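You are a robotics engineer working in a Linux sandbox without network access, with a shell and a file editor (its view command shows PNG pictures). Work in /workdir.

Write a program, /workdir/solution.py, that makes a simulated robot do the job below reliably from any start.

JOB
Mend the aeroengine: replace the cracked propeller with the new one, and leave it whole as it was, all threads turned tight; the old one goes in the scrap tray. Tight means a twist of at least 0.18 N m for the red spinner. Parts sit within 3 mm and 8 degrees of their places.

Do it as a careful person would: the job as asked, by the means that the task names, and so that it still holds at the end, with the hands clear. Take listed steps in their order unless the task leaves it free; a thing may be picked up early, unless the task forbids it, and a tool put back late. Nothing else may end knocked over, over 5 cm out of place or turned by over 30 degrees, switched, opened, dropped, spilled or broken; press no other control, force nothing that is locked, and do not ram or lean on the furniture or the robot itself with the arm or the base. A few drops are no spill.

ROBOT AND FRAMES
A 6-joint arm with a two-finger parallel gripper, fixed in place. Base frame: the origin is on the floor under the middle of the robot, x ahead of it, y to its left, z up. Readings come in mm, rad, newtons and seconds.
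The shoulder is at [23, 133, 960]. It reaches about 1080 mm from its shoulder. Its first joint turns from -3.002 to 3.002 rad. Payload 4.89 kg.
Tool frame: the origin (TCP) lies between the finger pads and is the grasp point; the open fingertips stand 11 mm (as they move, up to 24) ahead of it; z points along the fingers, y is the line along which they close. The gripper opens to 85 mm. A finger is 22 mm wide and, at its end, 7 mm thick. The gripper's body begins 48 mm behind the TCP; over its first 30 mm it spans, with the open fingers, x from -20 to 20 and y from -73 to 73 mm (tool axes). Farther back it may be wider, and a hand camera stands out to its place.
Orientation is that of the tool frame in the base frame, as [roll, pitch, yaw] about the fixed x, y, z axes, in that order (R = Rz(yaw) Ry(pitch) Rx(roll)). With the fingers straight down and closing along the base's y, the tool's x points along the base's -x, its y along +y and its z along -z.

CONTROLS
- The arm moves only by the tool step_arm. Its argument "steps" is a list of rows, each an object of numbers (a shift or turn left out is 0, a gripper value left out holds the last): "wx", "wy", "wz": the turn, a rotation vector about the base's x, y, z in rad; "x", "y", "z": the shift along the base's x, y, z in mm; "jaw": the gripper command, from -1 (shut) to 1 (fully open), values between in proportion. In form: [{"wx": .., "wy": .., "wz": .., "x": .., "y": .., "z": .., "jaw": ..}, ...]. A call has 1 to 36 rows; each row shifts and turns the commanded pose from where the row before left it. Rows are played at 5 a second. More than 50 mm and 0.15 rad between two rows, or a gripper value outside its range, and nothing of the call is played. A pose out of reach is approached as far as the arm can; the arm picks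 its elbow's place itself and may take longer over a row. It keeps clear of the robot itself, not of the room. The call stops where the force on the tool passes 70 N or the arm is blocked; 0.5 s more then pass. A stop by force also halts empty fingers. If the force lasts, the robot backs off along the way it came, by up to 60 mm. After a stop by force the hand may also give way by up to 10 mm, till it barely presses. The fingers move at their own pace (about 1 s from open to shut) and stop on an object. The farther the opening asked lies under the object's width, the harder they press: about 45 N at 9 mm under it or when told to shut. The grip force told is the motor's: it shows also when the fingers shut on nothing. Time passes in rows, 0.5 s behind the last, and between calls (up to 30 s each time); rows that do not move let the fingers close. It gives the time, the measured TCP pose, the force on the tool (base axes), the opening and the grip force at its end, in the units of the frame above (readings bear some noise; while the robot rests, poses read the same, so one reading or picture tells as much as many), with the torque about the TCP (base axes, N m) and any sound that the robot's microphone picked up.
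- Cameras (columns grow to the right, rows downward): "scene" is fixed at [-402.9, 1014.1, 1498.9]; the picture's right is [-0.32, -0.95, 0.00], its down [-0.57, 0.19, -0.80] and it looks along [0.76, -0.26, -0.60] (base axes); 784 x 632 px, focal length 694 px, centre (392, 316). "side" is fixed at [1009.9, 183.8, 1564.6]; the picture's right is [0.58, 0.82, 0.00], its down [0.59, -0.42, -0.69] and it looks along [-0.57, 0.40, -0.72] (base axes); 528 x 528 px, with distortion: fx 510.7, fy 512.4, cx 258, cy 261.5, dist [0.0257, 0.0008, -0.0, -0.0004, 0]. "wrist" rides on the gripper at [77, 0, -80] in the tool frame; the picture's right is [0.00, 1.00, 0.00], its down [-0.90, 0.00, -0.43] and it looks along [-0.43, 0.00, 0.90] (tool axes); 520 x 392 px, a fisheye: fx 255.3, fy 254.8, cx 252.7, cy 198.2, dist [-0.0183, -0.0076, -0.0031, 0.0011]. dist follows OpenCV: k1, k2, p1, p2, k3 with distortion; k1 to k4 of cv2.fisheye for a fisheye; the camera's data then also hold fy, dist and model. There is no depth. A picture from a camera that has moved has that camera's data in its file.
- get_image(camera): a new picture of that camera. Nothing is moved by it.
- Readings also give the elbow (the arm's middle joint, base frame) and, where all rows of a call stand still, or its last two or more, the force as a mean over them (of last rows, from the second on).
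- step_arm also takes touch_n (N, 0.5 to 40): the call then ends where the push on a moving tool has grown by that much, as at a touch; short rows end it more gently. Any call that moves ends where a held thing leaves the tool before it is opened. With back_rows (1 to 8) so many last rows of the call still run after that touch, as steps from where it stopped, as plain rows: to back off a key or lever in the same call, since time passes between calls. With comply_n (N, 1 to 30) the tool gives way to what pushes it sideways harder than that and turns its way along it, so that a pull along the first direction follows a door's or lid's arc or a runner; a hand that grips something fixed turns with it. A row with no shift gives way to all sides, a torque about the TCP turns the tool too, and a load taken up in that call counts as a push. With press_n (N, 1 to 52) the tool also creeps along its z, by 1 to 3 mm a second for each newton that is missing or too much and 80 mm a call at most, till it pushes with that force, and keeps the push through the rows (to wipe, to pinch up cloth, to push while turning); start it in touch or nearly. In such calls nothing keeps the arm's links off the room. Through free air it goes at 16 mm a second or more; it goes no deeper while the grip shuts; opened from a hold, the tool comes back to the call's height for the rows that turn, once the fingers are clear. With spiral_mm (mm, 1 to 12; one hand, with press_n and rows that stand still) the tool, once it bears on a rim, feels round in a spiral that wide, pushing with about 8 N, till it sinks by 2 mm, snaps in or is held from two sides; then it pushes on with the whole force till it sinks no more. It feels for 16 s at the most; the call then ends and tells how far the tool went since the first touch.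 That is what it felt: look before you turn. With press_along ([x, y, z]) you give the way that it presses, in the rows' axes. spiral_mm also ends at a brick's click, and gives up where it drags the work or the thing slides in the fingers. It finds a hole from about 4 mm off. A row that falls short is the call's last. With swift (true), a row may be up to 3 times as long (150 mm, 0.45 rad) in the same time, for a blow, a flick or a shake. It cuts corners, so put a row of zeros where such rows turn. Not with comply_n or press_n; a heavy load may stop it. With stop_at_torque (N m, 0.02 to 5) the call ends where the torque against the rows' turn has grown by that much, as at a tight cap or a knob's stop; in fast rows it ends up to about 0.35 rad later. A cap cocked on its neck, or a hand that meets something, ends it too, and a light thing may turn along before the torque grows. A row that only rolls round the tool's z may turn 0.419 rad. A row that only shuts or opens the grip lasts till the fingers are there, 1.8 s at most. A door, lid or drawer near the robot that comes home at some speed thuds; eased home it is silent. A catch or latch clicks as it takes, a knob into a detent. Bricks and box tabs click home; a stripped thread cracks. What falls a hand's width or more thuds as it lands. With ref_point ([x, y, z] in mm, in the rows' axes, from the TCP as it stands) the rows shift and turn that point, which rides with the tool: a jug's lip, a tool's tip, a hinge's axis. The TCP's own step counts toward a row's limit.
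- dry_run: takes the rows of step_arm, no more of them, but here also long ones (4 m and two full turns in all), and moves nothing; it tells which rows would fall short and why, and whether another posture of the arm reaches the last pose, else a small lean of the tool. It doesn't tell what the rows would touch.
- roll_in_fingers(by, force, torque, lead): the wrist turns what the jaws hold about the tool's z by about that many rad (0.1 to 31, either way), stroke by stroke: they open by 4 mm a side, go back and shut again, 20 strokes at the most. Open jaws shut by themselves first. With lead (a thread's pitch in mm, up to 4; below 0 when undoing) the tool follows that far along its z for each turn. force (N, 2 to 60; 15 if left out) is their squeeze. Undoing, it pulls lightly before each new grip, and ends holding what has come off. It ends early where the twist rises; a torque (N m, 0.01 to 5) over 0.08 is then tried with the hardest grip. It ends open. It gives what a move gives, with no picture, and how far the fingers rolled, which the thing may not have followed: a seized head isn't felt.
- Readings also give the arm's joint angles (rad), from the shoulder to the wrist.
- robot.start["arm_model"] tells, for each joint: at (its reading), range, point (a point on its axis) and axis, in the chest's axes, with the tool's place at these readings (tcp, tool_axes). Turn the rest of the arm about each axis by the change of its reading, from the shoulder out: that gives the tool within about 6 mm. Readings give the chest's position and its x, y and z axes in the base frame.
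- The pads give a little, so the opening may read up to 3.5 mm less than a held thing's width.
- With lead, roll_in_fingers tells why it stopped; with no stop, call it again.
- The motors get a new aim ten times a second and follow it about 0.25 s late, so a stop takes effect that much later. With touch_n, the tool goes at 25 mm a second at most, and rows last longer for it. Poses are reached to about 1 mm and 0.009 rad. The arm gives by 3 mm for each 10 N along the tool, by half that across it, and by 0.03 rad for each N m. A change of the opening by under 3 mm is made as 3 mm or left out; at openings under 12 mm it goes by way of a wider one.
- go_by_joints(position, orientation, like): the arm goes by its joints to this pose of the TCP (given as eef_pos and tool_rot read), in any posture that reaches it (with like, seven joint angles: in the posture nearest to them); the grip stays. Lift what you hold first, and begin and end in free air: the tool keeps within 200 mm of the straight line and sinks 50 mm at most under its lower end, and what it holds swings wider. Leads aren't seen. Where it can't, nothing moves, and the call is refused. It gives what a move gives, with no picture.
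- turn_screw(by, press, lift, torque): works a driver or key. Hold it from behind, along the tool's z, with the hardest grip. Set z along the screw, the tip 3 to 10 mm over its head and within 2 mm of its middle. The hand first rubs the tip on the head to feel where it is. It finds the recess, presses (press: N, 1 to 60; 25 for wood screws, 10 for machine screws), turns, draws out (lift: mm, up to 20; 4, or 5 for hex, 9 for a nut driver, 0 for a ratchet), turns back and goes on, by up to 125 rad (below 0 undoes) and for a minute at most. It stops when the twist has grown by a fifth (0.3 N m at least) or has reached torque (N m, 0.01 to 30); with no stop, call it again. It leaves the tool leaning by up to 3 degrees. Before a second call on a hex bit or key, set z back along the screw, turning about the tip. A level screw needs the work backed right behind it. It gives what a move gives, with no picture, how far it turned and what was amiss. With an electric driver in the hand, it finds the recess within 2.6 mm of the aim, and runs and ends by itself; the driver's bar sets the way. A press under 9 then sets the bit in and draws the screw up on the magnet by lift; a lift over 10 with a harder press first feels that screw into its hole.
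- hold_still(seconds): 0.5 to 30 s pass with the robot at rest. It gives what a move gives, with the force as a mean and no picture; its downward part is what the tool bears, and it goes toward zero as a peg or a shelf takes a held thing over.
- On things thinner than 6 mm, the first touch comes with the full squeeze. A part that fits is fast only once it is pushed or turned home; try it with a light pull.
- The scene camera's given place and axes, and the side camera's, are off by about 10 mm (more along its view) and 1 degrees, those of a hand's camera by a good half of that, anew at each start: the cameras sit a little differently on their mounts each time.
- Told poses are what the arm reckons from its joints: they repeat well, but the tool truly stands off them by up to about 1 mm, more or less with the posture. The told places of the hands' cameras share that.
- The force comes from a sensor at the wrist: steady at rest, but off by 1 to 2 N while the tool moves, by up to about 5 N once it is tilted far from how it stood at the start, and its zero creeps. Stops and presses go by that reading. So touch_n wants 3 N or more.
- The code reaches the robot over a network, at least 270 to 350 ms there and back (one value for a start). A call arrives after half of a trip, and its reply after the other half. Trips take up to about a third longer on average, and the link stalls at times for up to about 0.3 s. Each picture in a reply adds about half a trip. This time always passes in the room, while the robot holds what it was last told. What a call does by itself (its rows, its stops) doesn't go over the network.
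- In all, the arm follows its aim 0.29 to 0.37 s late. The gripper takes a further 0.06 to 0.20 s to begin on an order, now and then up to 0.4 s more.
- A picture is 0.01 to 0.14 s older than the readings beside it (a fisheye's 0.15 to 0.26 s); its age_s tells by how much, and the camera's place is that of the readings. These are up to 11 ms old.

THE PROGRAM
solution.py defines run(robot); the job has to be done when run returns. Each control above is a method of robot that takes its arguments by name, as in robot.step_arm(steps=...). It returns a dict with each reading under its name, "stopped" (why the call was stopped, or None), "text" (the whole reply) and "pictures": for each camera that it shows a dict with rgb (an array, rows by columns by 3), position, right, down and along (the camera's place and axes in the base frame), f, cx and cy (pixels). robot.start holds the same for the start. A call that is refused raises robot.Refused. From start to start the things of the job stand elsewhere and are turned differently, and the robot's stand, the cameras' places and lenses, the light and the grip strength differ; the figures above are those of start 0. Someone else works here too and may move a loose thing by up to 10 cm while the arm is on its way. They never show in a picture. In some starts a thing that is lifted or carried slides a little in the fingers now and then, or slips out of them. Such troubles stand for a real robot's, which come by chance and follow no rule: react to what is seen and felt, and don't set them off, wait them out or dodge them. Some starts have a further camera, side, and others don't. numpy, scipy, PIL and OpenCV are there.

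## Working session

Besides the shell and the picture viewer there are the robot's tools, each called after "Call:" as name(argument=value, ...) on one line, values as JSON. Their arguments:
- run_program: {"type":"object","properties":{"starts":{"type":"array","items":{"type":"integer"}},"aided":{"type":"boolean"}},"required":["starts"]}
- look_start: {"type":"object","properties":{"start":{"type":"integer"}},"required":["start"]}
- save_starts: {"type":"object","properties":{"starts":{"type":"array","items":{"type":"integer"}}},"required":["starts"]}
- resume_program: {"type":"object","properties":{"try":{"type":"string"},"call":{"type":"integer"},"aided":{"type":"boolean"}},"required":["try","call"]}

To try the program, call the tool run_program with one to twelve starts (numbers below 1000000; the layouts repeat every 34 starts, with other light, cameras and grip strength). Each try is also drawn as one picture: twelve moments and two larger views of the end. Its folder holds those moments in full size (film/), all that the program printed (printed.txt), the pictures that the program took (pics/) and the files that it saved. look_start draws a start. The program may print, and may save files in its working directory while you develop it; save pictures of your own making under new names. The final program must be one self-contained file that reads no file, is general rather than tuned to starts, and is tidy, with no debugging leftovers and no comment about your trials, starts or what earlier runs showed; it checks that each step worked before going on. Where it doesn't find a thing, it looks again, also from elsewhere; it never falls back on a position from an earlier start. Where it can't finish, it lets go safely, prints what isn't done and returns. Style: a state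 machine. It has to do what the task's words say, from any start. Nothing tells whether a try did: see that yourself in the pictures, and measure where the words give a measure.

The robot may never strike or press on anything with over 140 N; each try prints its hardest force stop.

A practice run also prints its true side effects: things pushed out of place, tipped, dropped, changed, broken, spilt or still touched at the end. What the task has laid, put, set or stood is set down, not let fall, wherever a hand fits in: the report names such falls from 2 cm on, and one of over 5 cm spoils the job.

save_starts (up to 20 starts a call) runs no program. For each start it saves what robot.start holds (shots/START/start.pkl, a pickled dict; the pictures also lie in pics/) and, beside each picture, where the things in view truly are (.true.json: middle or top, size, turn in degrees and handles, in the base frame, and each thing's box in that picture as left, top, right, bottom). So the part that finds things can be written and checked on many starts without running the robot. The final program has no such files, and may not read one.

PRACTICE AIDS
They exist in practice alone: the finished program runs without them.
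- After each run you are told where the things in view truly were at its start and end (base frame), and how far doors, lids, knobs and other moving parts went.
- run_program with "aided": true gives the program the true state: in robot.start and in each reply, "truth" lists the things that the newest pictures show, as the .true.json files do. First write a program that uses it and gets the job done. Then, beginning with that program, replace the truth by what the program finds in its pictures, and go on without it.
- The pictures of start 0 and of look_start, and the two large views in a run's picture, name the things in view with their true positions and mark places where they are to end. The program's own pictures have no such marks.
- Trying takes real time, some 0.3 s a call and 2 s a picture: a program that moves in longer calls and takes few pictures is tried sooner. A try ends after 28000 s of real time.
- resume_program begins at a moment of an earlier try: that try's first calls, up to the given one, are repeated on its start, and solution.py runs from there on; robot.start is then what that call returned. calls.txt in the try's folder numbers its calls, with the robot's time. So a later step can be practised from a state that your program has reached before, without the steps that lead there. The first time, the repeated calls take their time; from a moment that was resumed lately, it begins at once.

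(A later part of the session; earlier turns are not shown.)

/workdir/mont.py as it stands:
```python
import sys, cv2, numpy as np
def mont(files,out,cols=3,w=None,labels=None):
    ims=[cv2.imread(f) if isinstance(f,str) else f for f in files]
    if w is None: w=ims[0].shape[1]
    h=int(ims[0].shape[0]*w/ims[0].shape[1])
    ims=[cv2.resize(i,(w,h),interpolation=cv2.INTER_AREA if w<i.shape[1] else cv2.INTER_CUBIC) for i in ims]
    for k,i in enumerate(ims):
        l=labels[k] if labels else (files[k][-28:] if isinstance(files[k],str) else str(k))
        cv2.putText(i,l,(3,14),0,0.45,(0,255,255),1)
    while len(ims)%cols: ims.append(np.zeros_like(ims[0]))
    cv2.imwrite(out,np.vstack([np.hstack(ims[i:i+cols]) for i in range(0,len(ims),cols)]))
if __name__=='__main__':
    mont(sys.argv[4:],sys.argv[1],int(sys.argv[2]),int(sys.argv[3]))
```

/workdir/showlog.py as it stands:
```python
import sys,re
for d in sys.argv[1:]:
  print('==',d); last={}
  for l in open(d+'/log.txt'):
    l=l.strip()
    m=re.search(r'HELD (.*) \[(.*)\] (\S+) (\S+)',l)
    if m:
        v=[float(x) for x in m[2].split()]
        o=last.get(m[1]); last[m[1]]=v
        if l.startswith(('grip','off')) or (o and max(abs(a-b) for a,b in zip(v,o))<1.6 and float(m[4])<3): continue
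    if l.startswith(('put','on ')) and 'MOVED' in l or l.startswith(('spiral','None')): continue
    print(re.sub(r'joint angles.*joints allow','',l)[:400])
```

Call:
run_program(starts=[1,3,5,7,17,21], aided=true)

```text
start 1: the program crashed; ended at 339 s after 124 calls; force stops 0; side effects: re spinner is still touched; picture: runs/011_start1/film.png
truly, at the start (base frame, mm): model aeroengine middle [681.0, 403.0, 850.0], turned -60.0 degrees; new propeller middle [541.0, 539.0, 796.0], turned 117.0 degrees; hub plate middle [679.0, 402.0, 895.0], turned -60.0 degrees; red spinner middle [679.0, 402.0, 918.0], turned -60.0 degrees; cracked propeller middle [679.0, 402.0, 884.0], turned -60.0 degrees; scrap tray top [815.0, 300.0, 793.0], turned -44.0 degrees
truly, at the end (base frame, mm): model aeroengine middle [679.0, 391.0, 850.0], turned -66.0 degrees; new propeller middle [678.0, 390.0, 884.0], turned 114.0 degrees; hub plate middle [603.0, 505.0, 793.0], turned -60.0 degrees; red spinner middle [679.0, 402.0, 929.0], turned -62.0 degrees; cracked propeller middle [816.0, 300.0, 800.0], turned -135.0 degrees; scrap tray top [815.0, 300.0, 793.0], turned -44.0 degrees; teal project board middle [658.0, 454.0, 784.0], turned -44.0 degrees; scrap tray middle [815.0, 300.0, 801.0], turned -44.0 degrees; pencil middle [831.0, 583.0, 784.0], turned 43.0 degrees; steel parts dish middle [742.0, 665.0, 801.0], turned -45.0 degrees; timer dial middle [643.0, 735.0, 828.0], turned to 0.0 degrees (shut 0.0, open 355.0); magnifying glass middle [955.0, 530.0, 789.0], turned 25.0 degrees; kitchen timer middle [643.0, 735.0, 797.0], turned -45.0 degrees
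truly, parts that move: timer dial turns from 0 (shut) to 355 (open) degrees: 0 at the start, 0 to 0 on the way, 0 at the end; right mouse button turns from 0 (shut) to 2 (open) degrees: -0 at the start, -0 to -0 on the way, -0 at the end; scroll wheel turns from 0 (shut) to 360 (open) degrees: 0 at the start, 0 to 0 on the way, 0 at the end; left mouse button turns from 0 (shut) to 2 (open) degrees: -0 at the start, -0 to -0 on the way, -0 at the end; parts case lid turns from 0 (shut) to 115 (open) degrees: -0 at the start, -0 to -0 on the way, -0 at the end
Traceback (most recent call last):
  File "solution.py", line 48, in run
    try: run2(robot)
         ~~~~^^^^^^^
  File "solution.py", line 110, in run2
    take('red spinner',814.5); fitpart('red spinner',931,down(Y))
                               ~~~~~~~^^^^^^^^^^^^^^^^^^^^^^^^^^^
  File "solution.py", line 106, in fitpart
    a.step([{'x':0}]*3,press_n=8,spiral_mm=4); print(' spiral',a.p,a.last['stopped'][:70])
                                                                   ~~~~~~~~~~~~~~~~~^^^^^
TypeError: 'NoneType' object is not subscriptable

start 3: the program ran to its end; ended at 442 s after 128 calls; force stops 0; side effects: none; picture: runs/011_start3/film.png
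truly, at the start (base frame, mm): model aeroengine middle [672.0, 455.0, 850.0], turned -46.0 degrees; new propeller middle [584.0, 591.0, 796.0], turned -106.0 degrees; hub plate middle [671.0, 454.0, 895.0], turned -46.0 degrees; red spinner middle [671.0, 454.0, 918.0], turned -46.0 degrees; cracked propeller middle [671.0, 454.0, 884.0], turned -46.0 degrees; scrap tray top [761.0, 338.0, 793.0], turned -45.0 degrees
truly, at the end (base frame, mm): model aeroengine middle [673.0, 454.0, 850.0], turned -46.0 degrees; new propeller middle [671.0, 454.0, 884.0], turned -46.0 degrees; hub plate middle [564.0, 728.0, 784.0], turned -137.0 degrees; red spinner middle [671.0, 453.0, 918.0], turned -47.0 degrees; cracked propeller middle [760.0, 337.0, 800.0], turned 45.0 degrees; scrap tray top [761.0, 338.0, 793.0], turned -45.0 degrees; teal project board middle [605.0, 493.0, 784.0], turned -45.0 degrees; scrap tray middle [761.0, 338.0, 801.0], turned -45.0 degrees; pencil middle [831.0, 583.0, 784.0], turned 43.0 degrees; steel parts dish middle [742.0, 665.0, 801.0], turned -45.0 degrees; timer dial middle [643.0, 735.0, 828.0], turned to 0.0 degrees (shut 0.0, open 355.0); kitchen timer middle [643.0, 735.0, 797.0], turned -45.0 degrees; magnifying glass middle [955.0, 530.0, 789.0], turned 25.0 degrees; right mouse button middle [630.0, 863.0, 810.0], turned to -0.0 degrees (shut 0.0, open 2.0); black computer mouse middle [600.0, 856.0, 801.0], turned -42.0 degrees
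truly, parts that move: timer dial turns from 0 (shut) to 355 (open) degrees: 0 at the start, 0 to 0 on the way, 0 at the end; right mouse button turns from 0 (shut) to 2 (open) degrees: -0 at the start, -0 to -0 on the way, -0 at the end; scroll wheel turns from 0 (shut) to 360 (open) degrees: 0 at the start, 0 to 0 on the way, 0 at the end; left mouse button turns from 0 (shut) to 2 (open) degrees: -0 at the start, -0 to -0 on the way, -0 at the end; nipper handle turns from 0 (shut) to 18 (open) degrees: -0 at the start, -0 to -0 on the way, -0 at the end; tweezer leg turns from 0 (shut) to 6 (open) degrees: -0 at the start, -0 to -0 on the way, -0 at the end

start 5: the program ran to its end; ended at 446 s after 131 calls; force stops 0; side effects: none; picture: runs/011_start5/film.png
truly, at the start (base frame, mm): model aeroengine middle [603.0, 542.0, 850.0], turned -92.0 degrees; new propeller middle [474.0, 631.0, 796.0], turned 46.0 degrees; hub plate middle [601.0, 542.0, 895.0], turned -92.0 degrees; red spinner middle [601.0, 542.0, 918.0], turned -92.0 degrees; cracked propeller middle [601.0, 542.0, 884.0], turned -92.0 degrees; scrap tray top [792.0, 320.0, 793.0], turned -44.0 degrees
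truly, at the end (base frame, mm): model aeroengine middle [600.0, 543.0, 850.0], turned -92.0 degrees; new propeller middle [599.0, 544.0, 884.0], turned 88.0 degrees; hub plate middle [598.0, 543.0, 895.0], turned -98.0 degrees; red spinner middle [598.0, 543.0, 918.0], turned -101.0 degrees; cracked propeller middle [792.0, 320.0, 800.0], turned -135.0 degrees; scrap tray top [792.0, 320.0, 793.0], turned -44.0 degrees; teal project board middle [635.0, 474.0, 784.0], turned -44.0 degrees; timer dial middle [643.0, 735.0, 828.0], turned to 0.0 degrees (shut 0.0, open 355.0); steel parts dish middle [742.0, 665.0, 801.0], turned -45.0 degrees; kitchen timer middle [643.0, 735.0, 797.0], turned -45.0 degrees; pencil middle [831.0, 583.0, 784.0], turned 43.0 degrees; scrap tray middle [792.0, 320.0, 801.0], turned -44.0 degrees; black computer mouse middle [600.0, 856.0, 801.0], turned -42.0 degrees; right mouse button middle [630.0, 863.0, 810.0], turned to -0.0 degrees (shut 0.0, open 2.0); scroll wheel middle [622.0, 880.0, 802.0], turned to 0.0 degrees (shut 0.0, open 360.0); left mouse button middle [603.0, 886.0, 810.0], turned to -0.0 degrees (shut 0.0, open 2.0)
truly, parts that move: timer dial turns from 0 (shut) to 355 (open) degrees: 0 at the start, 0 to 0 on the way, 0 at the end; right mouse button turns from 0 (shut) to 2 (open) degrees: -0 at the start, -0 to -0 on the way, -0 at the end; scroll wheel turns from 0 (shut) to 360 (open) degrees: 0 at the start, 0 to 0 on the way, 0 at the end; left mouse button turns from 0 (shut) to 2 (open) degrees: -0 at the start, -0 to -0 on the way, -0 at the end; parts case lid turns from 0 (shut) to 115 (open) degrees: -0 at the start, -0 to -0 on the way, -0 at the end

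start 7: the program crashed; ended at 344 s after 124 calls; force stops 0; side effects: re spinner is still touched; picture: runs/011_start7/film.png
truly, at the start (base frame, mm): model aeroengine middle [442.0, 659.0, 850.0], turned -54.0 degrees; new propeller middle [344.0, 760.0, 796.0], turned 45.0 degrees; hub plate middle [440.0, 658.0, 895.0], turned -54.0 degrees; red spinner middle [440.0, 658.0, 918.0], turned -54.0 degrees; cracked propeller middle [440.0, 658.0, 884.0], turned -54.0 degrees; scrap tray top [658.0, 445.0, 793.0], turned -45.0 degrees
truly, at the end (base frame, mm): model aeroengine middle [446.0, 663.0, 850.0], turned -62.0 degrees; new propeller middle [445.0, 662.0, 884.0], turned 118.0 degrees; hub plate middle [531.0, 565.0, 793.0], turned -59.0 degrees; red spinner middle [440.0, 657.0, 929.0], turned -61.0 degrees; cracked propeller middle [657.0, 445.0, 800.0], turned -135.0 degrees; scrap tray top [657.0, 445.0, 793.0], turned -45.0 degrees; teal project board middle [502.0, 601.0, 784.0], turned -45.0 degrees; timer dial middle [537.0, 841.0, 828.0], turned to 0.0 degrees (shut 0.0, open 355.0); kitchen timer middle [537.0, 841.0, 797.0], turned -45.0 degrees; steel parts dish middle [636.0, 771.0, 801.0], turned -45.0 degrees; pencil middle [725.0, 689.0, 784.0], turned 43.0 degrees; scrap tray middle [657.0, 445.0, 801.0], turned -45.0 degrees; black computer mouse middle [494.0, 962.0, 801.0], turned -42.0 degrees; nipper handle middle [586.0, 1054.0, 787.0], turned to -0.0 degrees (shut 0.0, open 18.0)
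truly, parts that move: timer dial turns from 0 (shut) to 355 (open) degrees: 0 at the start, 0 to 0 on the way, 0 at the end; right mouse button turns from 0 (shut) to 2 (open) degrees: -0 at the start, -0 to -0 on the way, -0 at the end; left mouse button turns from 0 (shut) to 2 (open) degrees: -0 at the start, -0 to -0 on the way, -0 at the end; scroll wheel turns from 0 (shut) to 360 (open) degrees: 0 at the start, 0 to 0 on the way, 0 at the end; nipper handle turns from 0 (shut) to 18 (open) degrees: -0 at the start, -0 to -0 on the way, -0 at the end; tweezer leg turns from 0 (shut) to 6 (open) degrees: -0 at the start, -0 to -0 on the way, -0 at the end
Traceback (most recent call last):
  File "solution.py", line 48, in run
    try: run2(robot)
         ~~~~^^^^^^^
  File "solution.py", line 110, in run2
    take('red spinner',814.5); fitpart('red spinner',931,down(Y))
                               ~~~~~~~^^^^^^^^^^^^^^^^^^^^^^^^^^^
  File "solution.py", line 106, in fitpart
    a.step([{'x':0}]*3,press_n=8,spiral_mm=4); print(' spiral',a.p,a.last['stopped'][:70])
                                                                   ~~~~~~~~~~~~~~~~~^^^^^
TypeError: 'NoneType' object is not subscriptable

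start 17: the program ran to its end; ended at 441 s after 128 calls; force stops 0; side effects: none; picture: runs/011_start17/film.png
truly, at the start (base frame, mm): model aeroengine middle [578.0, 537.0, 850.0], turned -30.0 degrees; new propeller middle [400.0, 637.0, 796.0], turned -113.0 degrees; hub plate middle [577.0, 536.0, 895.0], turned -30.0 degrees; red spinner middle [577.0, 536.0, 918.0], turned -30.0 degrees; cracked propeller middle [577.0, 536.0, 884.0], turned -30.0 degrees; scrap tray top [689.0, 398.0, 793.0], turned -46.0 degrees
truly, at the end (base frame, mm): model aeroengine middle [577.0, 535.0, 850.0], turned -32.0 degrees; new propeller middle [576.0, 534.0, 884.0], turned 147.0 degrees; hub plate middle [469.0, 609.0, 793.0], turned -20.0 degrees; red spinner middle [576.0, 534.0, 918.0], turned -37.0 degrees; cracked propeller middle [690.0, 398.0, 800.0], turned 45.0 degrees; scrap tray top [689.0, 398.0, 793.0], turned -46.0 degrees; teal project board middle [537.0, 557.0, 784.0], turned -46.0 degrees; scrap tray middle [689.0, 398.0, 801.0], turned -46.0 degrees; steel parts dish middle [672.0, 735.0, 801.0], turned -45.0 degrees; pencil middle [760.0, 654.0, 784.0], turned 43.0 degrees; timer dial middle [573.0, 806.0, 828.0], turned to 0.0 degrees (shut 0.0, open 355.0); kitchen timer middle [573.0, 806.0, 797.0], turned -45.0 degrees; magnifying glass middle [884.0, 601.0, 789.0], turned 25.0 degrees; right mouse button middle [559.0, 934.0, 810.0], turned to -0.0 degrees (shut 0.0, open 2.0); black computer mouse middle [530.0, 927.0, 801.0], turned -42.0 degrees; scroll wheel middle [551.0, 951.0, 802.0], turned to 0.0 degrees (shut 0.0, open 360.0)
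truly, parts that move: timer dial turns from 0 (shut) to 355 (open) degrees: 0 at the start, 0 to 0 on the way, 0 at the end; right mouse button turns from 0 (shut) to 2 (open) degrees: -0 at the start, -0 to -0 on the way, -0 at the end; left mouse button turns from 0 (shut) to 2 (open) degrees: -0 at the start, -0 to -0 on the way, -0 at the end; scroll wheel turns from 0 (shut) to 360 (open) degrees: 0 at the start, 0 to 0 on the way, 0 at the end; nipper handle turns from 0 (shut) to 18 (open) degrees: -0 at the start, -0 to -0 on the way, -0 at the end; parts case lid turns from 0 (shut) to 115 (open) degrees: -0 at the start, -0 to -0 on the way, -0 at the end

start 21: the program ran to its end; ended at 253 s after 80 calls; force stops 0; side effects: re prop is still touched; picture: runs/011_start21/film.png
truly, at the start (base frame, mm): model aeroengine middle [470.0, 608.0, 850.0], turned -88.0 degrees; new propeller middle [352.0, 712.0, 796.0], turned 30.0 degrees; hub plate middle [469.0, 608.0, 895.0], turned -88.0 degrees; red spinner middle [469.0, 608.0, 918.0], turned -88.0 degrees; cracked propeller middle [469.0, 608.0, 884.0], turned -88.0 degrees; scrap tray top [652.0, 426.0, 793.0], turned -46.0 degrees
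truly, at the end (base frame, mm): model aeroengine middle [476.0, 604.0, 850.0], turned -88.0 degrees; new propeller middle [398.0, 677.0, 796.0], turned 40.0 degrees; hub plate middle [553.0, 509.0, 793.0], turned -91.0 degrees; red spinner middle [506.0, 467.0, 807.0], turned -81.0 degrees; cracked propeller middle [654.0, 426.0, 800.0], turned -135.0 degrees; scrap tray top [653.0, 425.0, 793.0], turned -46.0 degrees; teal project board middle [500.0, 582.0, 784.0], turned -46.0 degrees; timer dial middle [537.0, 841.0, 828.0], turned to 0.0 degrees (shut 0.0, open 355.0); kitchen timer middle [537.0, 841.0, 797.0], turned -45.0 degrees; steel parts dish middle [636.0, 771.0, 801.0], turned -45.0 degrees; black computer mouse middle [494.0, 962.0, 801.0], turned -42.0 degrees; right mouse button middle [524.0, 969.0, 810.0], turned to -0.0 degrees (shut 0.0, open 2.0); left mouse button middle [497.0, 992.0, 810.0], turned to -0.0 degrees (shut 0.0, open 2.0); scroll wheel middle [516.0, 986.0, 802.0], turned to 0.0 degrees (shut 0.0, open 360.0); pencil middle [725.0, 689.0, 784.0], turned 43.0 degrees; aeroengine leaflet middle [149.0, 947.0, 913.0], turned -47.0 degrees
truly, parts that move: timer dial turns from 0 (shut) to 355 (open) degrees: 0 at the start, 0 to 0 on the way, 0 at the end; right mouse button turns from 0 (shut) to 2 (open) degrees: -0 at the start, -0 to -0 on the way, -0 at the end; left mouse button turns from 0 (shut) to 2 (open) degrees: -0 at the start, -0 to -0 on the way, -0 at the end; scroll wheel turns from 0 (shut) to 360 (open) degrees: 0 at the start, 0 to 0 on the way, 0 at the end
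```

```bash
cd /workdir; python3 showlog.py runs/011* | grep -v "^T "
```

```text
== runs/011_start1
it has come off its thread and is still held -12.566 [679.2 403.  936.9]
low t 188.9 HELD hub plate [ 1.79  0.93 30.47] -63.0 3 32.5
high t 200.5 MOVED model aeroengine [683. 398. 853.] [681. 401. 850.] -59.0 0
high t 200.5 MOVED cracked propeller [683. 395. 888.] [680. 400. 884.] -59.0 0
grip t 279.2 MOVED model aeroengine [681. 401. 850.] [663. 422. 869.] -61.0 23
grip t 279.2 MOVED new propeller [680. 400. 886.] [653. 433. 903.] 117.0 34
lift t 281.4 MOVED model aeroengine [663. 422. 869.] [683. 392. 850.] -62.0 0
lift t 281.4 MOVED new propeller [653. 433. 903.] [682. 392. 885.] 116.0 4
lift t 281.4 HELD hub plate [-5.2   4.41 36.13] -60.0 0 0.0
over t 285.8 HELD hub plate [-19.77 126.72 157.48] -60.0 0 0.0
in t 295.6 HELD hub plate [-39.7  253.21 104.05] -60.0 0 0.0
== runs/011_start17
it has come off its thread and is still held -12.566 [576.3 535.6 937.5]
low t 188.2 MOVED model aeroengine [578. 537. 850.] [574. 539. 853.] -30.0 4
low t 188.2 HELD hub plate [-0.25 -0.49 20.27] -29.0 3 32.8
low t 188.2 MOVED cracked propeller [577. 536. 884.] [571. 539. 889.] -31.0 14
high t 197.6 MOVED model aeroengine [580. 534. 853.] [576. 535. 850.] -26.0 0
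high t 197.6 MOVED cracked propeller [581. 532. 888.] [575. 534. 884.] -25.0 0
above t 267.3 MOVED red spinner [423. 558. 807.] [424. 629. 807.] -32.0 0
grip t 271.6 MOVED model aeroengine [576. 535. 850.] [550. 554. 871.] -24.0 25
grip t 271.6 MOVED new propeller [575. 534. 886.] [537. 561. 903.] 153.0 37
lift t 273.9 MOVED model aeroengine [550. 554. 871.] [564. 544. 862.] -25.0 14
lift t 273.9 MOVED new propeller [537. 561. 903.] [556. 548. 897.] 153.0 23
lift t 273.9 HELD hub plate [ 1.33  7.89 51.9 ] -20.0 0 0.0
over t 278.0 MOVED model aeroengine [564. 544. 862.] [578. 536. 850.] -25.0 0
over t 278.0 MOVED new propeller [556. 548. 897.] [577. 534. 884.] 155.0 0
over t 278.0 HELD hub plate [ 24.93 127.59 157.1 ] -20.0 0 0.0
in t 287.7 HELD hub plate [ 51.27 256.43 104.41] -20.0 0 0.0
the twist at the wrist rose to the torque asked for 6.702 [575.9 534.2 925.7]
== runs/011_start21
it has come off its thread and is still held -12.566 [468.1 607.7 936.1]
carry t 219.9 HELD cracked propeller [-0.28 -0.13 20.1 ] -135.0 0 25.8
above t 242.7 MOVED new propeller [352. 712. 796.] [396. 678. 796.] 40.0 0
grip t 248.0 MOVED model aeroengine [468. 610. 850.] [475. 604. 850.] -88.0 0
STOP t: 250.0 ; eef_pos: [394.7, 679.8, 826.7] ; tool_rot: [3.129, -0.002, -2.625] ; force: [-0.4, -0.6, 1.5] ; moment: [-0.07, -0.14, 0.01] ; finger_gap: 0.0 ; gripper_force: 35.0 ;  a turn about the tool's z of: [2.618, -3.316] ; chest position: [0.1, 0.1, 960.2] ; chest axes: [[1.0, -0.0001, 0.0], [0.0001, 1.0, 0.0], [0.0, 0.0, 1.0]] ; stopped in row 1: the held thing left the tool; the command
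== runs/011_start3
it has come off its thread and is still held -12.566 [670.8 453.8 937. ]
lift t 246.7 HELD new propeller [-0.23 -0.25 17.  ] -105.0 4 26.0
over t 251.6 HELD new propeller [-1.2  -0.01 17.9 ] -46.0 4 26.0
over t 251.6 MOVED hub plate [561. 523. 837.] [564. 728. 784.] -137.0 0
in t 261.9 HELD new propeller [-0.1   0.31 17.3 ] -46.0 3 26.0
lift t 279.7 HELD hub plate [ 0.49 -0.31 70.  ] -137.0 0 0.0
over t 284.7 HELD hub plate [-117.1   270.07  165.64] -137.0 0 0.0
in t 299.3 HELD hub plate [-234.51  539.52  112.81] -137.0 0 0.0
the twist at the wrist rose to the torque asked for 6.615 [671.9 453.2 928. ]
== runs/011_start5
it has come off its thread and is still held -12.566 [600.8 542.  936.7]
the twist at the wrist rose to the torque asked for 6.772 [598.2 543.9 926.5]
== runs/011_start7
it has come off its thread and is still held -12.566 [440.6 657.5 935.8]
low t 194.5 MOVED model aeroengine [441. 659. 850.] [444. 655. 853.] -54.0 4
low t 194.5 HELD hub plate [-0.71  0.15 20.16] -54.0 4 33.6
low t 194.5 MOVED cracked propeller [440. 658. 884.] [445. 651. 889.] -52.0 15
high t 205.6 MOVED model aeroengine [436. 665. 856.] [440. 658. 850.] -55.0 0
high t 205.6 MOVED cracked propeller [433. 667. 891.] [439. 657. 884.] -55.0 0
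grip t 283.9 MOVED model aeroengine [440. 658. 850.] [464. 633. 872.] -56.0 28
grip t 283.9 MOVED new propeller [439. 658. 886.] [475. 620. 904.] 126.0 39
lift t 286.2 MOVED model aeroengine [464. 633. 872.] [451. 648. 863.] -57.0 14
lift t 286.2 MOVED new propeller [475. 620. 904.] [456. 640. 898.] 123.0 24
lift t 286.2 HELD hub plate [-0.14 -8.8  53.13] -59.0 0 0.0
over t 290.6 MOVED model aeroengine [451. 648. 863.] [441. 661. 850.] -57.0 0
over t 290.6 MOVED new propeller [456. 640. 898.] [439. 660. 884.] 124.0 0
over t 290.6 HELD hub plate [   2.75 -130.67  158.25] -59.0 0 0.0
in t 300.4 HELD hub plate [   3.88 -261.1   104.92] -59.0 0 0.0
```

```bash
cd /workdir; grep -n "grip\|stop" runs/011_start21/log.txt | tail -5 | cut -c1-150; mkdir -p src; cat > src/10_view.py <<'E'
# ---------------------------------------------------------------- cameras

def unit(v):
    v = np.asarray(v, float)
    return v / np.linalg.norm(v, axis=-1, keepdims=True)


def turn(rotvec):
    return Rotation.from_rotvec(rotvec).as_matrix()


def about_z(angle):
    return turn([0.0, 0.0, angle])


def wrap(angle, period=2 * np.pi):
    return (angle + period / 2) % period - period / 2


def heading(angle):
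    return np.array([np.cos(angle), np.sin(angle)])


class View:
    """A picture with its camera; `mount` corrects the told place (shift and turn, camera axes)."""

    def __init__(self, picture, mount=None, hand=None):
        self.rgb = np.asarray(picture["rgb"], np.float32)
        self.height, self.width = self.rgb.shape[:2]
        self.focal = np.array([picture["f"], picture.get("fy", picture["f"])], float)
        self.middle = np.array([picture["cx"], picture["cy"]], float) - 0.5
        self.fisheye = picture.get("model") == "fisheye"
        self.dist = np.zeros(5)
        if picture.get("dist") is not None:
            self.dist[:len(picture["dist"])] = picture["dist"]
        self.told_place = np.array(picture["position"], float)
        axes = np.array([picture["right"], picture["down"], picture["along"]], float).T
        self.told_axes = Rotation.from_matrix(axes).as_matrix()
        self.smooth = cv2.GaussianBlur(self.rgb, (0, 0), 0.8)
        self.hand = hand
        self.set_mount(np.zeros(6) if mount is None else mount)
        self.valid = self._valid_pixels()

    def set_mount(self, mount):
        self.place = self.told_place + self.told_axes @ mount[:3]
        self.axes = self.told_axes @ turn(mount[3:])

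    def _valid_pixels(self):
        """Pixels that show the room: inside the lens circle and not hidden by the hand."""
        valid = np.ones((self.height, self.width), np.uint8)
        if self.fisheye:
            rows, cols = np.mgrid[:self.height, :self.width]
            valid[np.hypot(cols - self.middle[0], rows - self.middle[1]) > 1.02 * self.focal[0]] = 0
        if self.hand is not None:
            position, axes, gap = self.hand
            for piece in finger_pieces(gap):
                outline = cv2.convexHull(self.project(piece @ axes.T + position).astype(np.float32))
                cv2.fillConvexPoly(valid, np.round(outline).astype(np.int32), 0)
        return valid

    def _stretch(self, angle):
        k, a2 = self.dist, angle * angle
        return 1 + a2 * (k[0] + a2 * (k[1] + a2 * (k[2] + a2 * k[3])))

    def project(self, points):
        c = (np.asarray(points, float) - self.place) @ self.axes
        if self.fisheye:
            radius = np.maximum(np.hypot(c[..., 0], c[..., 1]), 1e-9)
            angle = np.arctan2(radius, c[..., 2])
            flat = c[..., :2] * (angle * self._stretch(np.minimum(angle, 1.4)) / radius)[..., None]
        else:
            flat = c[..., :2] / np.maximum(c[..., 2:], 1e-3)
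            r2 = np.minimum((flat ** 2).sum(-1, keepdims=True), 1.0)
            flat = flat * (1 + r2 * (self.dist[0] + r2 * self.dist[1]))
        return flat * self.focal + self.middle

    def rays(self, pixels):
        flat = (np.asarray(pixels, float) - self.middle) / self.focal
        radius = np.maximum(np.linalg.norm(flat, axis=-1, keepdims=True), 1e-9)
        true = radius
        for _ in range(6):
            grow = self._stretch(true) if self.fisheye else 1 + true ** 2 * (self.dist[0] + true ** 2 * self.dist[1])
            true = radius / grow
        angle = true if self.fisheye else np.arctan(true)
        return np.concatenate([flat / radius * np.sin(angle), np.cos(angle)], -1) @ self.axes.T

    def on_level(self, pixels, z):
        ray = self.rays(pixels)
        return self.place + ray * ((z - self.place[2]) / np.minimum(ray[..., 2:], -1e-3))

    @staticmethod
    def sample(image, pixels):
        pixels = np.clip(np.asarray(pixels), -1e4, 1e4).astype(np.float32)
        lead = pixels.shape[:-1]
        flat = pixels.reshape(-1, 2)
        padded = np.resize(flat, (-(-len(flat) // 512) * 512, 2)).reshape(-1, 512, 2)
        values = cv2.remap(image, padded, None, cv2.INTER_LINEAR)
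        return values.reshape((-1,) + image.shape[2:])[:len(flat)].reshape(lead + image.shape[2:])

    def sees(self, points):
        return self.sample(self.valid, self.project(points)) > 0

    def from_above(self, grid, z, image=None):
        """The picture laid onto the level z, and where it is valid."""
        pixels = self.project(grid.points(z))
        return self.sample(self.smooth if image is None else image, pixels), self.sample(self.valid, pixels) > 0


class Grid:
    """A level raster about a centre; columns run along `yaw`."""

    def __init__(self, centre, half, step, yaw=0.0):
        self.centre, self.step, self.yaw = np.array(centre[:2], float), step, yaw
        self.half = np.round(np.broadcast_to(half, 2) / step).astype(int)

    def xy(self, cells):
        return self.centre + ((np.asarray(cells, float) - self.half) * self.step) @ about_z(self.yaw)[:2, :2].T

    def cells(self, xy):
        return (np.asarray(xy, float) - self.centre) @ about_z(self.yaw)[:2, :2] / self.step + self.half

    def points(self, z):
        rows, cols = np.mgrid[:2 * self.half[1] + 1, :2 * self.half[0] + 1]
        return np.dstack([self.xy(np.dstack([cols, rows])), np.full(rows.shape, float(z))])
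E
cat > dev.py <<'E'
import glob,pickle,os,sys,time
import numpy as np, cv2
from scipy.spatial.transform import Rotation
from scipy.optimize import least_squares, minimize
np.set_printoptions(suppress=True, precision=2, linewidth=200)
def finger_pieces(gap): return []
for _f in sorted(glob.glob('/workdir/src/*.py')): exec(compile(open(_f).read(),_f,'exec'))
from mont import mont
def load(f,mount=None):
    d=pickle.load(open(f,'rb')); v=View(d['pic'],mount,(d['p'],d['R'],d['o']['finger_gap'])); v.truth=d['truth']; v.name=f; return v
def TC(v,n): t=v.truth[n]; return np.array(t.get('centre',t.get('top')))
def TY(v,n): return np.radians(v.truth[n]['yaw'])
def bgr(a): return np.clip(a[...,::-1],0,255).astype(np.uint8).copy()
def draw(v,pts,box=None,sc=4,col=(0,255,0)):
    px=v.project(pts)
    if box is None:
        c=px.reshape(-1,2).mean(0); h=max(np.abs(px.reshape(-1,2)-c).max()*1.2,20); box=(c[0]-h,c[1]-h,2*h)
    S=sc*100/box[2]
    M=np.array([[S,0,-box[0]*S],[0,S,-box[1]*S]])
    im=cv2.warpAffine(bgr(v.rgb),M,(int(sc*100),int(sc*100)),flags=cv2.INTER_CUBIC)
    for p in px.reshape(-1,2): cv2.circle(im,tuple(np.round((p-box[:2])*S*8).astype(int).tolist()),6,col,-1,cv2.LINE_AA,3)
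    return im
E
cat > t1.py <<'E'
from dev import *
for f in sorted(glob.glob('runs/009*/01_B.pkl'))+sorted(glob.glob('runs/011*/00_A.pkl')):
    v=load(f); out=[]
    def med(p): 
        c=np.median(v.sample(v.smooth,v.project(p)).reshape(-1,3),0); return c
    m=TC(v,'teal project board'); mat=med(Grid(m,(260,100),5,TY(v,'teal project board')).points(789))
    pr=med(Grid(TC(v,'new propeller'),(60,3),1,TY(v,'new propeller')).points(797))
    U=heading(-.785);V=heading(.785)
    wood=med(Grid(m[:2]+130*V,(200,10),3,-.785).points(780))
    sp=med(Grid(TC(v,'red spinner'),8,1).points(915))
    tr=med(Grid(TC(v,'scrap tray'),(20,80),2,-.785).points(800))
    old=med(Grid(TC(v,'cracked propeller'),(65,3),1,TY(v,'cracked propeller')).points(885))
    L=lambda c:np.log([c[0]/c[1],c[2]/c[1]])
    print(f[5:16],'mat',mat.round(),L(mat),'prop',pr[1].round(),L(pr),'wood',wood[1].round(),L(wood),'sp',L(sp),'tray',tr[1].round(),L(tr),'old',old[1].round(),L(old))
E
python3 t1.py
```

```text
7:grip t 186.1 HELD hub plate [ 0.75 -0.42 20.8 ] -88.0 0 33.7
11:grip t 212.4 HELD cracked propeller [-0.34  0.06 18.1 ] -87.0 0 25.8
16:grip t 248.0 MOVED model aeroengine [468. 610. 850.] [475. 604. 850.] -88.0 0
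17:grip t 248.0 HELD new propeller [-2.12 -5.09 30.55] 40.0 0 0.0
18:STOP t: 250.0 ; eef_pos: [394.7, 679.8, 826.7] ; tool_rot: [3.129, -0.002, -2.625] ; force: [-0.4, -0.6, 1.5] ; moment: [-0.07, -0.14, 0.01] ; fingTraceback (most recent call last):
  File "/workdir/t1.py", line 3, in <module>
    v=load(f); out=[]
  File "/workdir/dev.py", line 10, in load
    d=pickle.load(open(f,'rb')); v=View(d['pic'],mount,(d['p'],d['R'],d['o']['finger_gap'])); v.truth=d['truth']; v.name=f; return v
                                                                      ~~~~~~^^^^^^^^^^^^^^
KeyError: 'finger_gap'
```

```bash
cd /workdir && ls && cat src/10_view.py && cat dev.py && cat t1.py && cat lib0.py
```

```text
crop.py
dev.py
exp.py
lib0.py
mont.py
pics
runs
shots
showlog.py
solution.py
src
start0
summ.py
t1.py
v
# ---------------------------------------------------------------- cameras

def unit(v):
    v = np.asarray(v, float)
    return v / np.linalg.norm(v, axis=-1, keepdims=True)


def turn(rotvec):
    return Rotation.from_rotvec(rotvec).as_matrix()


def about_z(angle):
    return turn([0.0, 0.0, angle])


def wrap(angle, period=2 * np.pi):
    return (angle + period / 2) % period - period / 2


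def heading(angle):
    return np.array([np.cos(angle), np.sin(angle)])


class View:
    """A picture with its camera; `mount` corrects the told place (shift and turn, camera axes)."""

    def __init__(self, picture, mount=None, hand=None):
        self.rgb = np.asarray(picture["rgb"], np.float32)
        self.height, self.width = self.rgb.shape[:2]
        self.focal = np.array([picture["f"], picture.get("fy", picture["f"])], float)
        self.middle = np.array([picture["cx"], picture["cy"]], float) - 0.5
        self.fisheye = picture.get("model") == "fisheye"
        self.dist = np.zeros(5)
        if picture.get("dist") is not None:
            self.dist[:len(picture["dist"])] = picture["dist"]
        self.told_place = np.array(picture["position"], float)
        axes = np.array([picture["right"], picture["down"], picture["along"]], float).T
        self.told_axes = Rotation.from_matrix(axes).as_matrix()
        self.smooth = cv2.GaussianBlur(self.rgb, (0, 0), 0.8)
        self.hand = hand
        self.set_mount(np.zeros(6) if mount is None else mount)
        self.valid = self._valid_pixels()

    def set_mount(self, mount):
        self.place = self.told_place + self.told_axes @ mount[:3]
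        self.axes = self.told_axes @ turn(mount[3:])

    def _valid_pixels(self):
        """Pixels that show the room: inside the lens circle and not hidden by the hand."""
        valid = np.ones((self.height, self.width), np.uint8)
        if self.fisheye:
            rows, cols = np.mgrid[:self.height, :self.width]
            valid[np.hypot(cols - self.middle[0], rows - self.middle[1]) > 1.02 * self.focal[0]] = 0
        if self.hand is not None:
            position, axes, gap = self.hand
            for piece in finger_pieces(gap):
                outline = cv2.convexHull(self.project(piece @ axes.T + position).astype(np.float32))
                cv2.fillConvexPoly(valid, np.round(outline).astype(np.int32), 0)
        return valid

    def _stretch(self, angle):
        k, a2 = self.dist, angle * angle
        return 1 + a2 * (k[0] + a2 * (k[1] + a2 * (k[2] + a2 * k[3])))

    def project(self, points):
        c = (np.asarray(points, float) - self.place) @ self.axes
        if self.fisheye:
            radius = np.maximum(np.hypot(c[..., 0], c[..., 1]), 1e-9)
            angle = np.arctan2(radius, c[..., 2])
            flat = c[..., :2] * (angle * self._stretch(np.minimum(angle, 1.4)) / radius)[..., None]
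        else:
            flat = c[..., :2] / np.maximum(c[..., 2:], 1e-3)
            r2 = np.minimum((flat ** 2).sum(-1, keepdims=True), 1.0)
            flat = flat * (1 + r2 * (self.dist[0] + r2 * self.dist[1]))
        return flat * self.focal + self.middle

    def rays(self, pixels):
        flat = (np.asarray(pixels, float) - self.middle) / self.focal
        radius = np.maximum(np.linalg.norm(flat, axis=-1, keepdims=True), 1e-9)
        true = radius
        for _ in range(6):
            grow = self._stretch(true) if self.fisheye else 1 + true ** 2 * (self.dist[0] + true ** 2 * self.dist[1])
            true = radius / grow
        angle = true if self.fisheye else np.arctan(true)
        return np.concatenate([flat / radius * np.sin(angle), np.cos(angle)], -1) @ self.axes.T

    def on_level(self, pixels, z):
        ray = self.rays(pixels)
        return self.place + ray * ((z - self.place[2]) / np.minimum(ray[..., 2:], -1e-3))

    @staticmethod
    def sample(image, pixels):
        pixels = np.clip(np.asarray(pixels), -1e4, 1e4).astype(np.float32)
        lead = pixels.shape[:-1]
        flat = pixels.reshape(-1, 2)
        padded = np.resize(flat, (-(-len(flat) // 512) * 512, 2)).reshape(-1, 512, 2)
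        values = cv2.remap(image, padded, None, cv2.INTER_LINEAR)
        return values.reshape((-1,) + image.shape[2:])[:len(flat)].reshape(lead + image.shape[2:])

    def sees(self, points):
        return self.sample(self.valid, self.project(points)) > 0

    def from_above(self, grid, z, image=None):
        """The picture laid onto the level z, and where it is valid."""
        pixels = self.project(grid.points(z))
        return self.sample(self.smooth if image is None else image, pixels), self.sample(self.valid, pixels) > 0


class Grid:
    """A level raster about a centre; columns run along `yaw`."""

    def __init__(self, centre, half, step, yaw=0.0):
        self.centre, self.step, self.yaw = np.array(centre[:2], float), step, yaw
        self.half = np.round(np.broadcast_to(half, 2) / step).astype(int)

    def xy(self, cells):
        return self.centre + ((np.asarray(cells, float) - self.half) * self.step) @ about_z(self.yaw)[:2, :2].T

    def cells(self, xy):
        return (np.asarray(xy, float) - self.centre) @ about_z(self.yaw)[:2, :2] / self.step + self.half

    def points(self, z):
        rows, cols = np.mgrid[:2 * self.half[1] + 1, :2 * self.half[0] + 1]
        return np.dstack([self.xy(np.dstack([cols, rows])), np.full(rows.shape, float(z))])
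import glob,pickle,os,sys,time
import numpy as np, cv2
from scipy.spatial.transform import Rotation
from scipy.optimize import least_squares, minimize
np.set_printoptions(suppress=True, precision=2, linewidth=200)
def finger_pieces(gap): return []
for _f in sorted(glob.glob('/workdir/src/*.py')): exec(compile(open(_f).read(),_f,'exec'))
from mont import mont
def load(f,mount=None):
    d=pickle.load(open(f,'rb')); v=View(d['pic'],mount,(d['p'],d['R'],d['o']['finger_gap'])); v.truth=d['truth']; v.name=f; return v
def TC(v,n): t=v.truth[n]; return np.array(t.get('centre',t.get('top')))
def TY(v,n): return np.radians(v.truth[n]['yaw'])
def bgr(a): return np.clip(a[...,::-1],0,255).astype(np.uint8).copy()
def draw(v,pts,box=None,sc=4,col=(0,255,0)):
    px=v.project(pts)
    if box is None:
        c=px.reshape(-1,2).mean(0); h=max(np.abs(px.reshape(-1,2)-c).max()*1.2,20); box=(c[0]-h,c[1]-h,2*h)
    S=sc*100/box[2]
    M=np.array([[S,0,-box[0]*S],[0,S,-box[1]*S]])
    im=cv2.warpAffine(bgr(v.rgb),M,(int(sc*100),int(sc*100)),flags=cv2.INTER_CUBIC)
    for p in px.reshape(-1,2): cv2.circle(im,tuple(np.round((p-box[:2])*S*8).astype(int).tolist()),6,col,-1,cv2.LINE_AA,3)
    return im
from dev import *
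for f in sorted(glob.glob('runs/009*/01_B.pkl'))+sorted(glob.glob('runs/011*/00_A.pkl')):
    v=load(f); out=[]
    def med(p): 
        c=np.median(v.sample(v.smooth,v.project(p)).reshape(-1,3),0); return c
    m=TC(v,'teal project board'); mat=med(Grid(m,(260,100),5,TY(v,'teal project board')).points(789))
    pr=med(Grid(TC(v,'new propeller'),(60,3),1,TY(v,'new propeller')).points(797))
    U=heading(-.785);V=heading(.785)
    wood=med(Grid(m[:2]+130*V,(200,10),3,-.785).points(780))
    sp=med(Grid(TC(v,'red spinner'),8,1).points(915))
    tr=med(Grid(TC(v,'scrap tray'),(20,80),2,-.785).points(800))
    old=med(Grid(TC(v,'cracked propeller'),(65,3),1,TY(v,'cracked propeller')).points(885))
    L=lambda c:np.log([c[0]/c[1],c[2]/c[1]])
    print(f[5:16],'mat',mat.round(),L(mat),'prop',pr[1].round(),L(pr),'wood',wood[1].round(),L(wood),'sp',L(sp),'tray',tr[1].round(),L(tr),'old',old[1].round(),L(old))
import numpy as np, pickle, cv2
from scipy.spatial.transform import Rotation as Rot
np.set_printoptions(suppress=True, precision=2, linewidth=200)
def down(yaw): return Rot.from_euler('xyz',[np.pi,0,yaw]).as_matrix()
class A:
    def __init__(s,robot):
        s.r=robot; s.last=robot.start; s.n=0; s.truth={}; s.upd(robot.start)
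    def upd(s,o):
        if 'eef_pos' in o: s.last=o
        tr=o.get('truth')
        if tr:
            if isinstance(tr,dict): tr=tr.get('things',tr)
            for t in tr: s.truth[t['name']]=t
        return o
    @property
    def p(s): return np.array(s.last['eef_pos'])
    @property
    def R(s): return Rot.from_euler('xyz',s.last['tool_rot']).as_matrix()
    def show(s,tag,o=None):
        o=o or s.last
        print(tag,'|',' ; '.join(l for l in o['text'].split('\n') if not l.startswith(('chest','elbow','joint','truth'))).replace('eef_pos','p').replace('tool_rot','r').replace('finger_','').replace('gripper_force','gf'))
    def tr(s,*names):
        for n in names:
            t=s.truth[n]; print('     T',n,t.get('centre'),t.get('yaw'),t.get('tilt'),t.get('foot_top_z'))
    def step(s,rows,**k):
        return s.upd(s.r.step_arm(steps=rows,**k))
    def go(s,p=None,R=None,jaw=None,v=40,w=0.14,tail=1,**k):
        d=np.zeros(3) if p is None else np.array(p,float)-s.p
        rv=np.zeros(3) if R is None else Rot.from_matrix(R@s.R.T).as_rotvec()
        n=int(max(1,np.ceil(np.linalg.norm(d)/v),np.ceil(np.linalg.norm(rv)/w)))
        row=dict(zip(['x','y','z','wx','wy','wz'],map(float,np.r_[d,rv]/n)))
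        if jaw is not None: row['jaw']=jaw
        rows=[row]*n+[{'x':0.}]*tail
        for i in range(0,len(rows),36): o=s.step(rows[i:i+36],**k)
        return o
    def pic(s,tag,cam='wrist'):
        o=s.upd(s.r.get_image(camera=cam)); pc=o['pictures'][cam]
        pickle.dump(dict(pic=pc,p=s.p,R=s.R,truth=dict(s.truth),o={k:v for k,v in o.items() if k!='pictures'}),open(f'{s.n:02d}_{tag}.pkl','wb')); s.n+=1
        return pc
```

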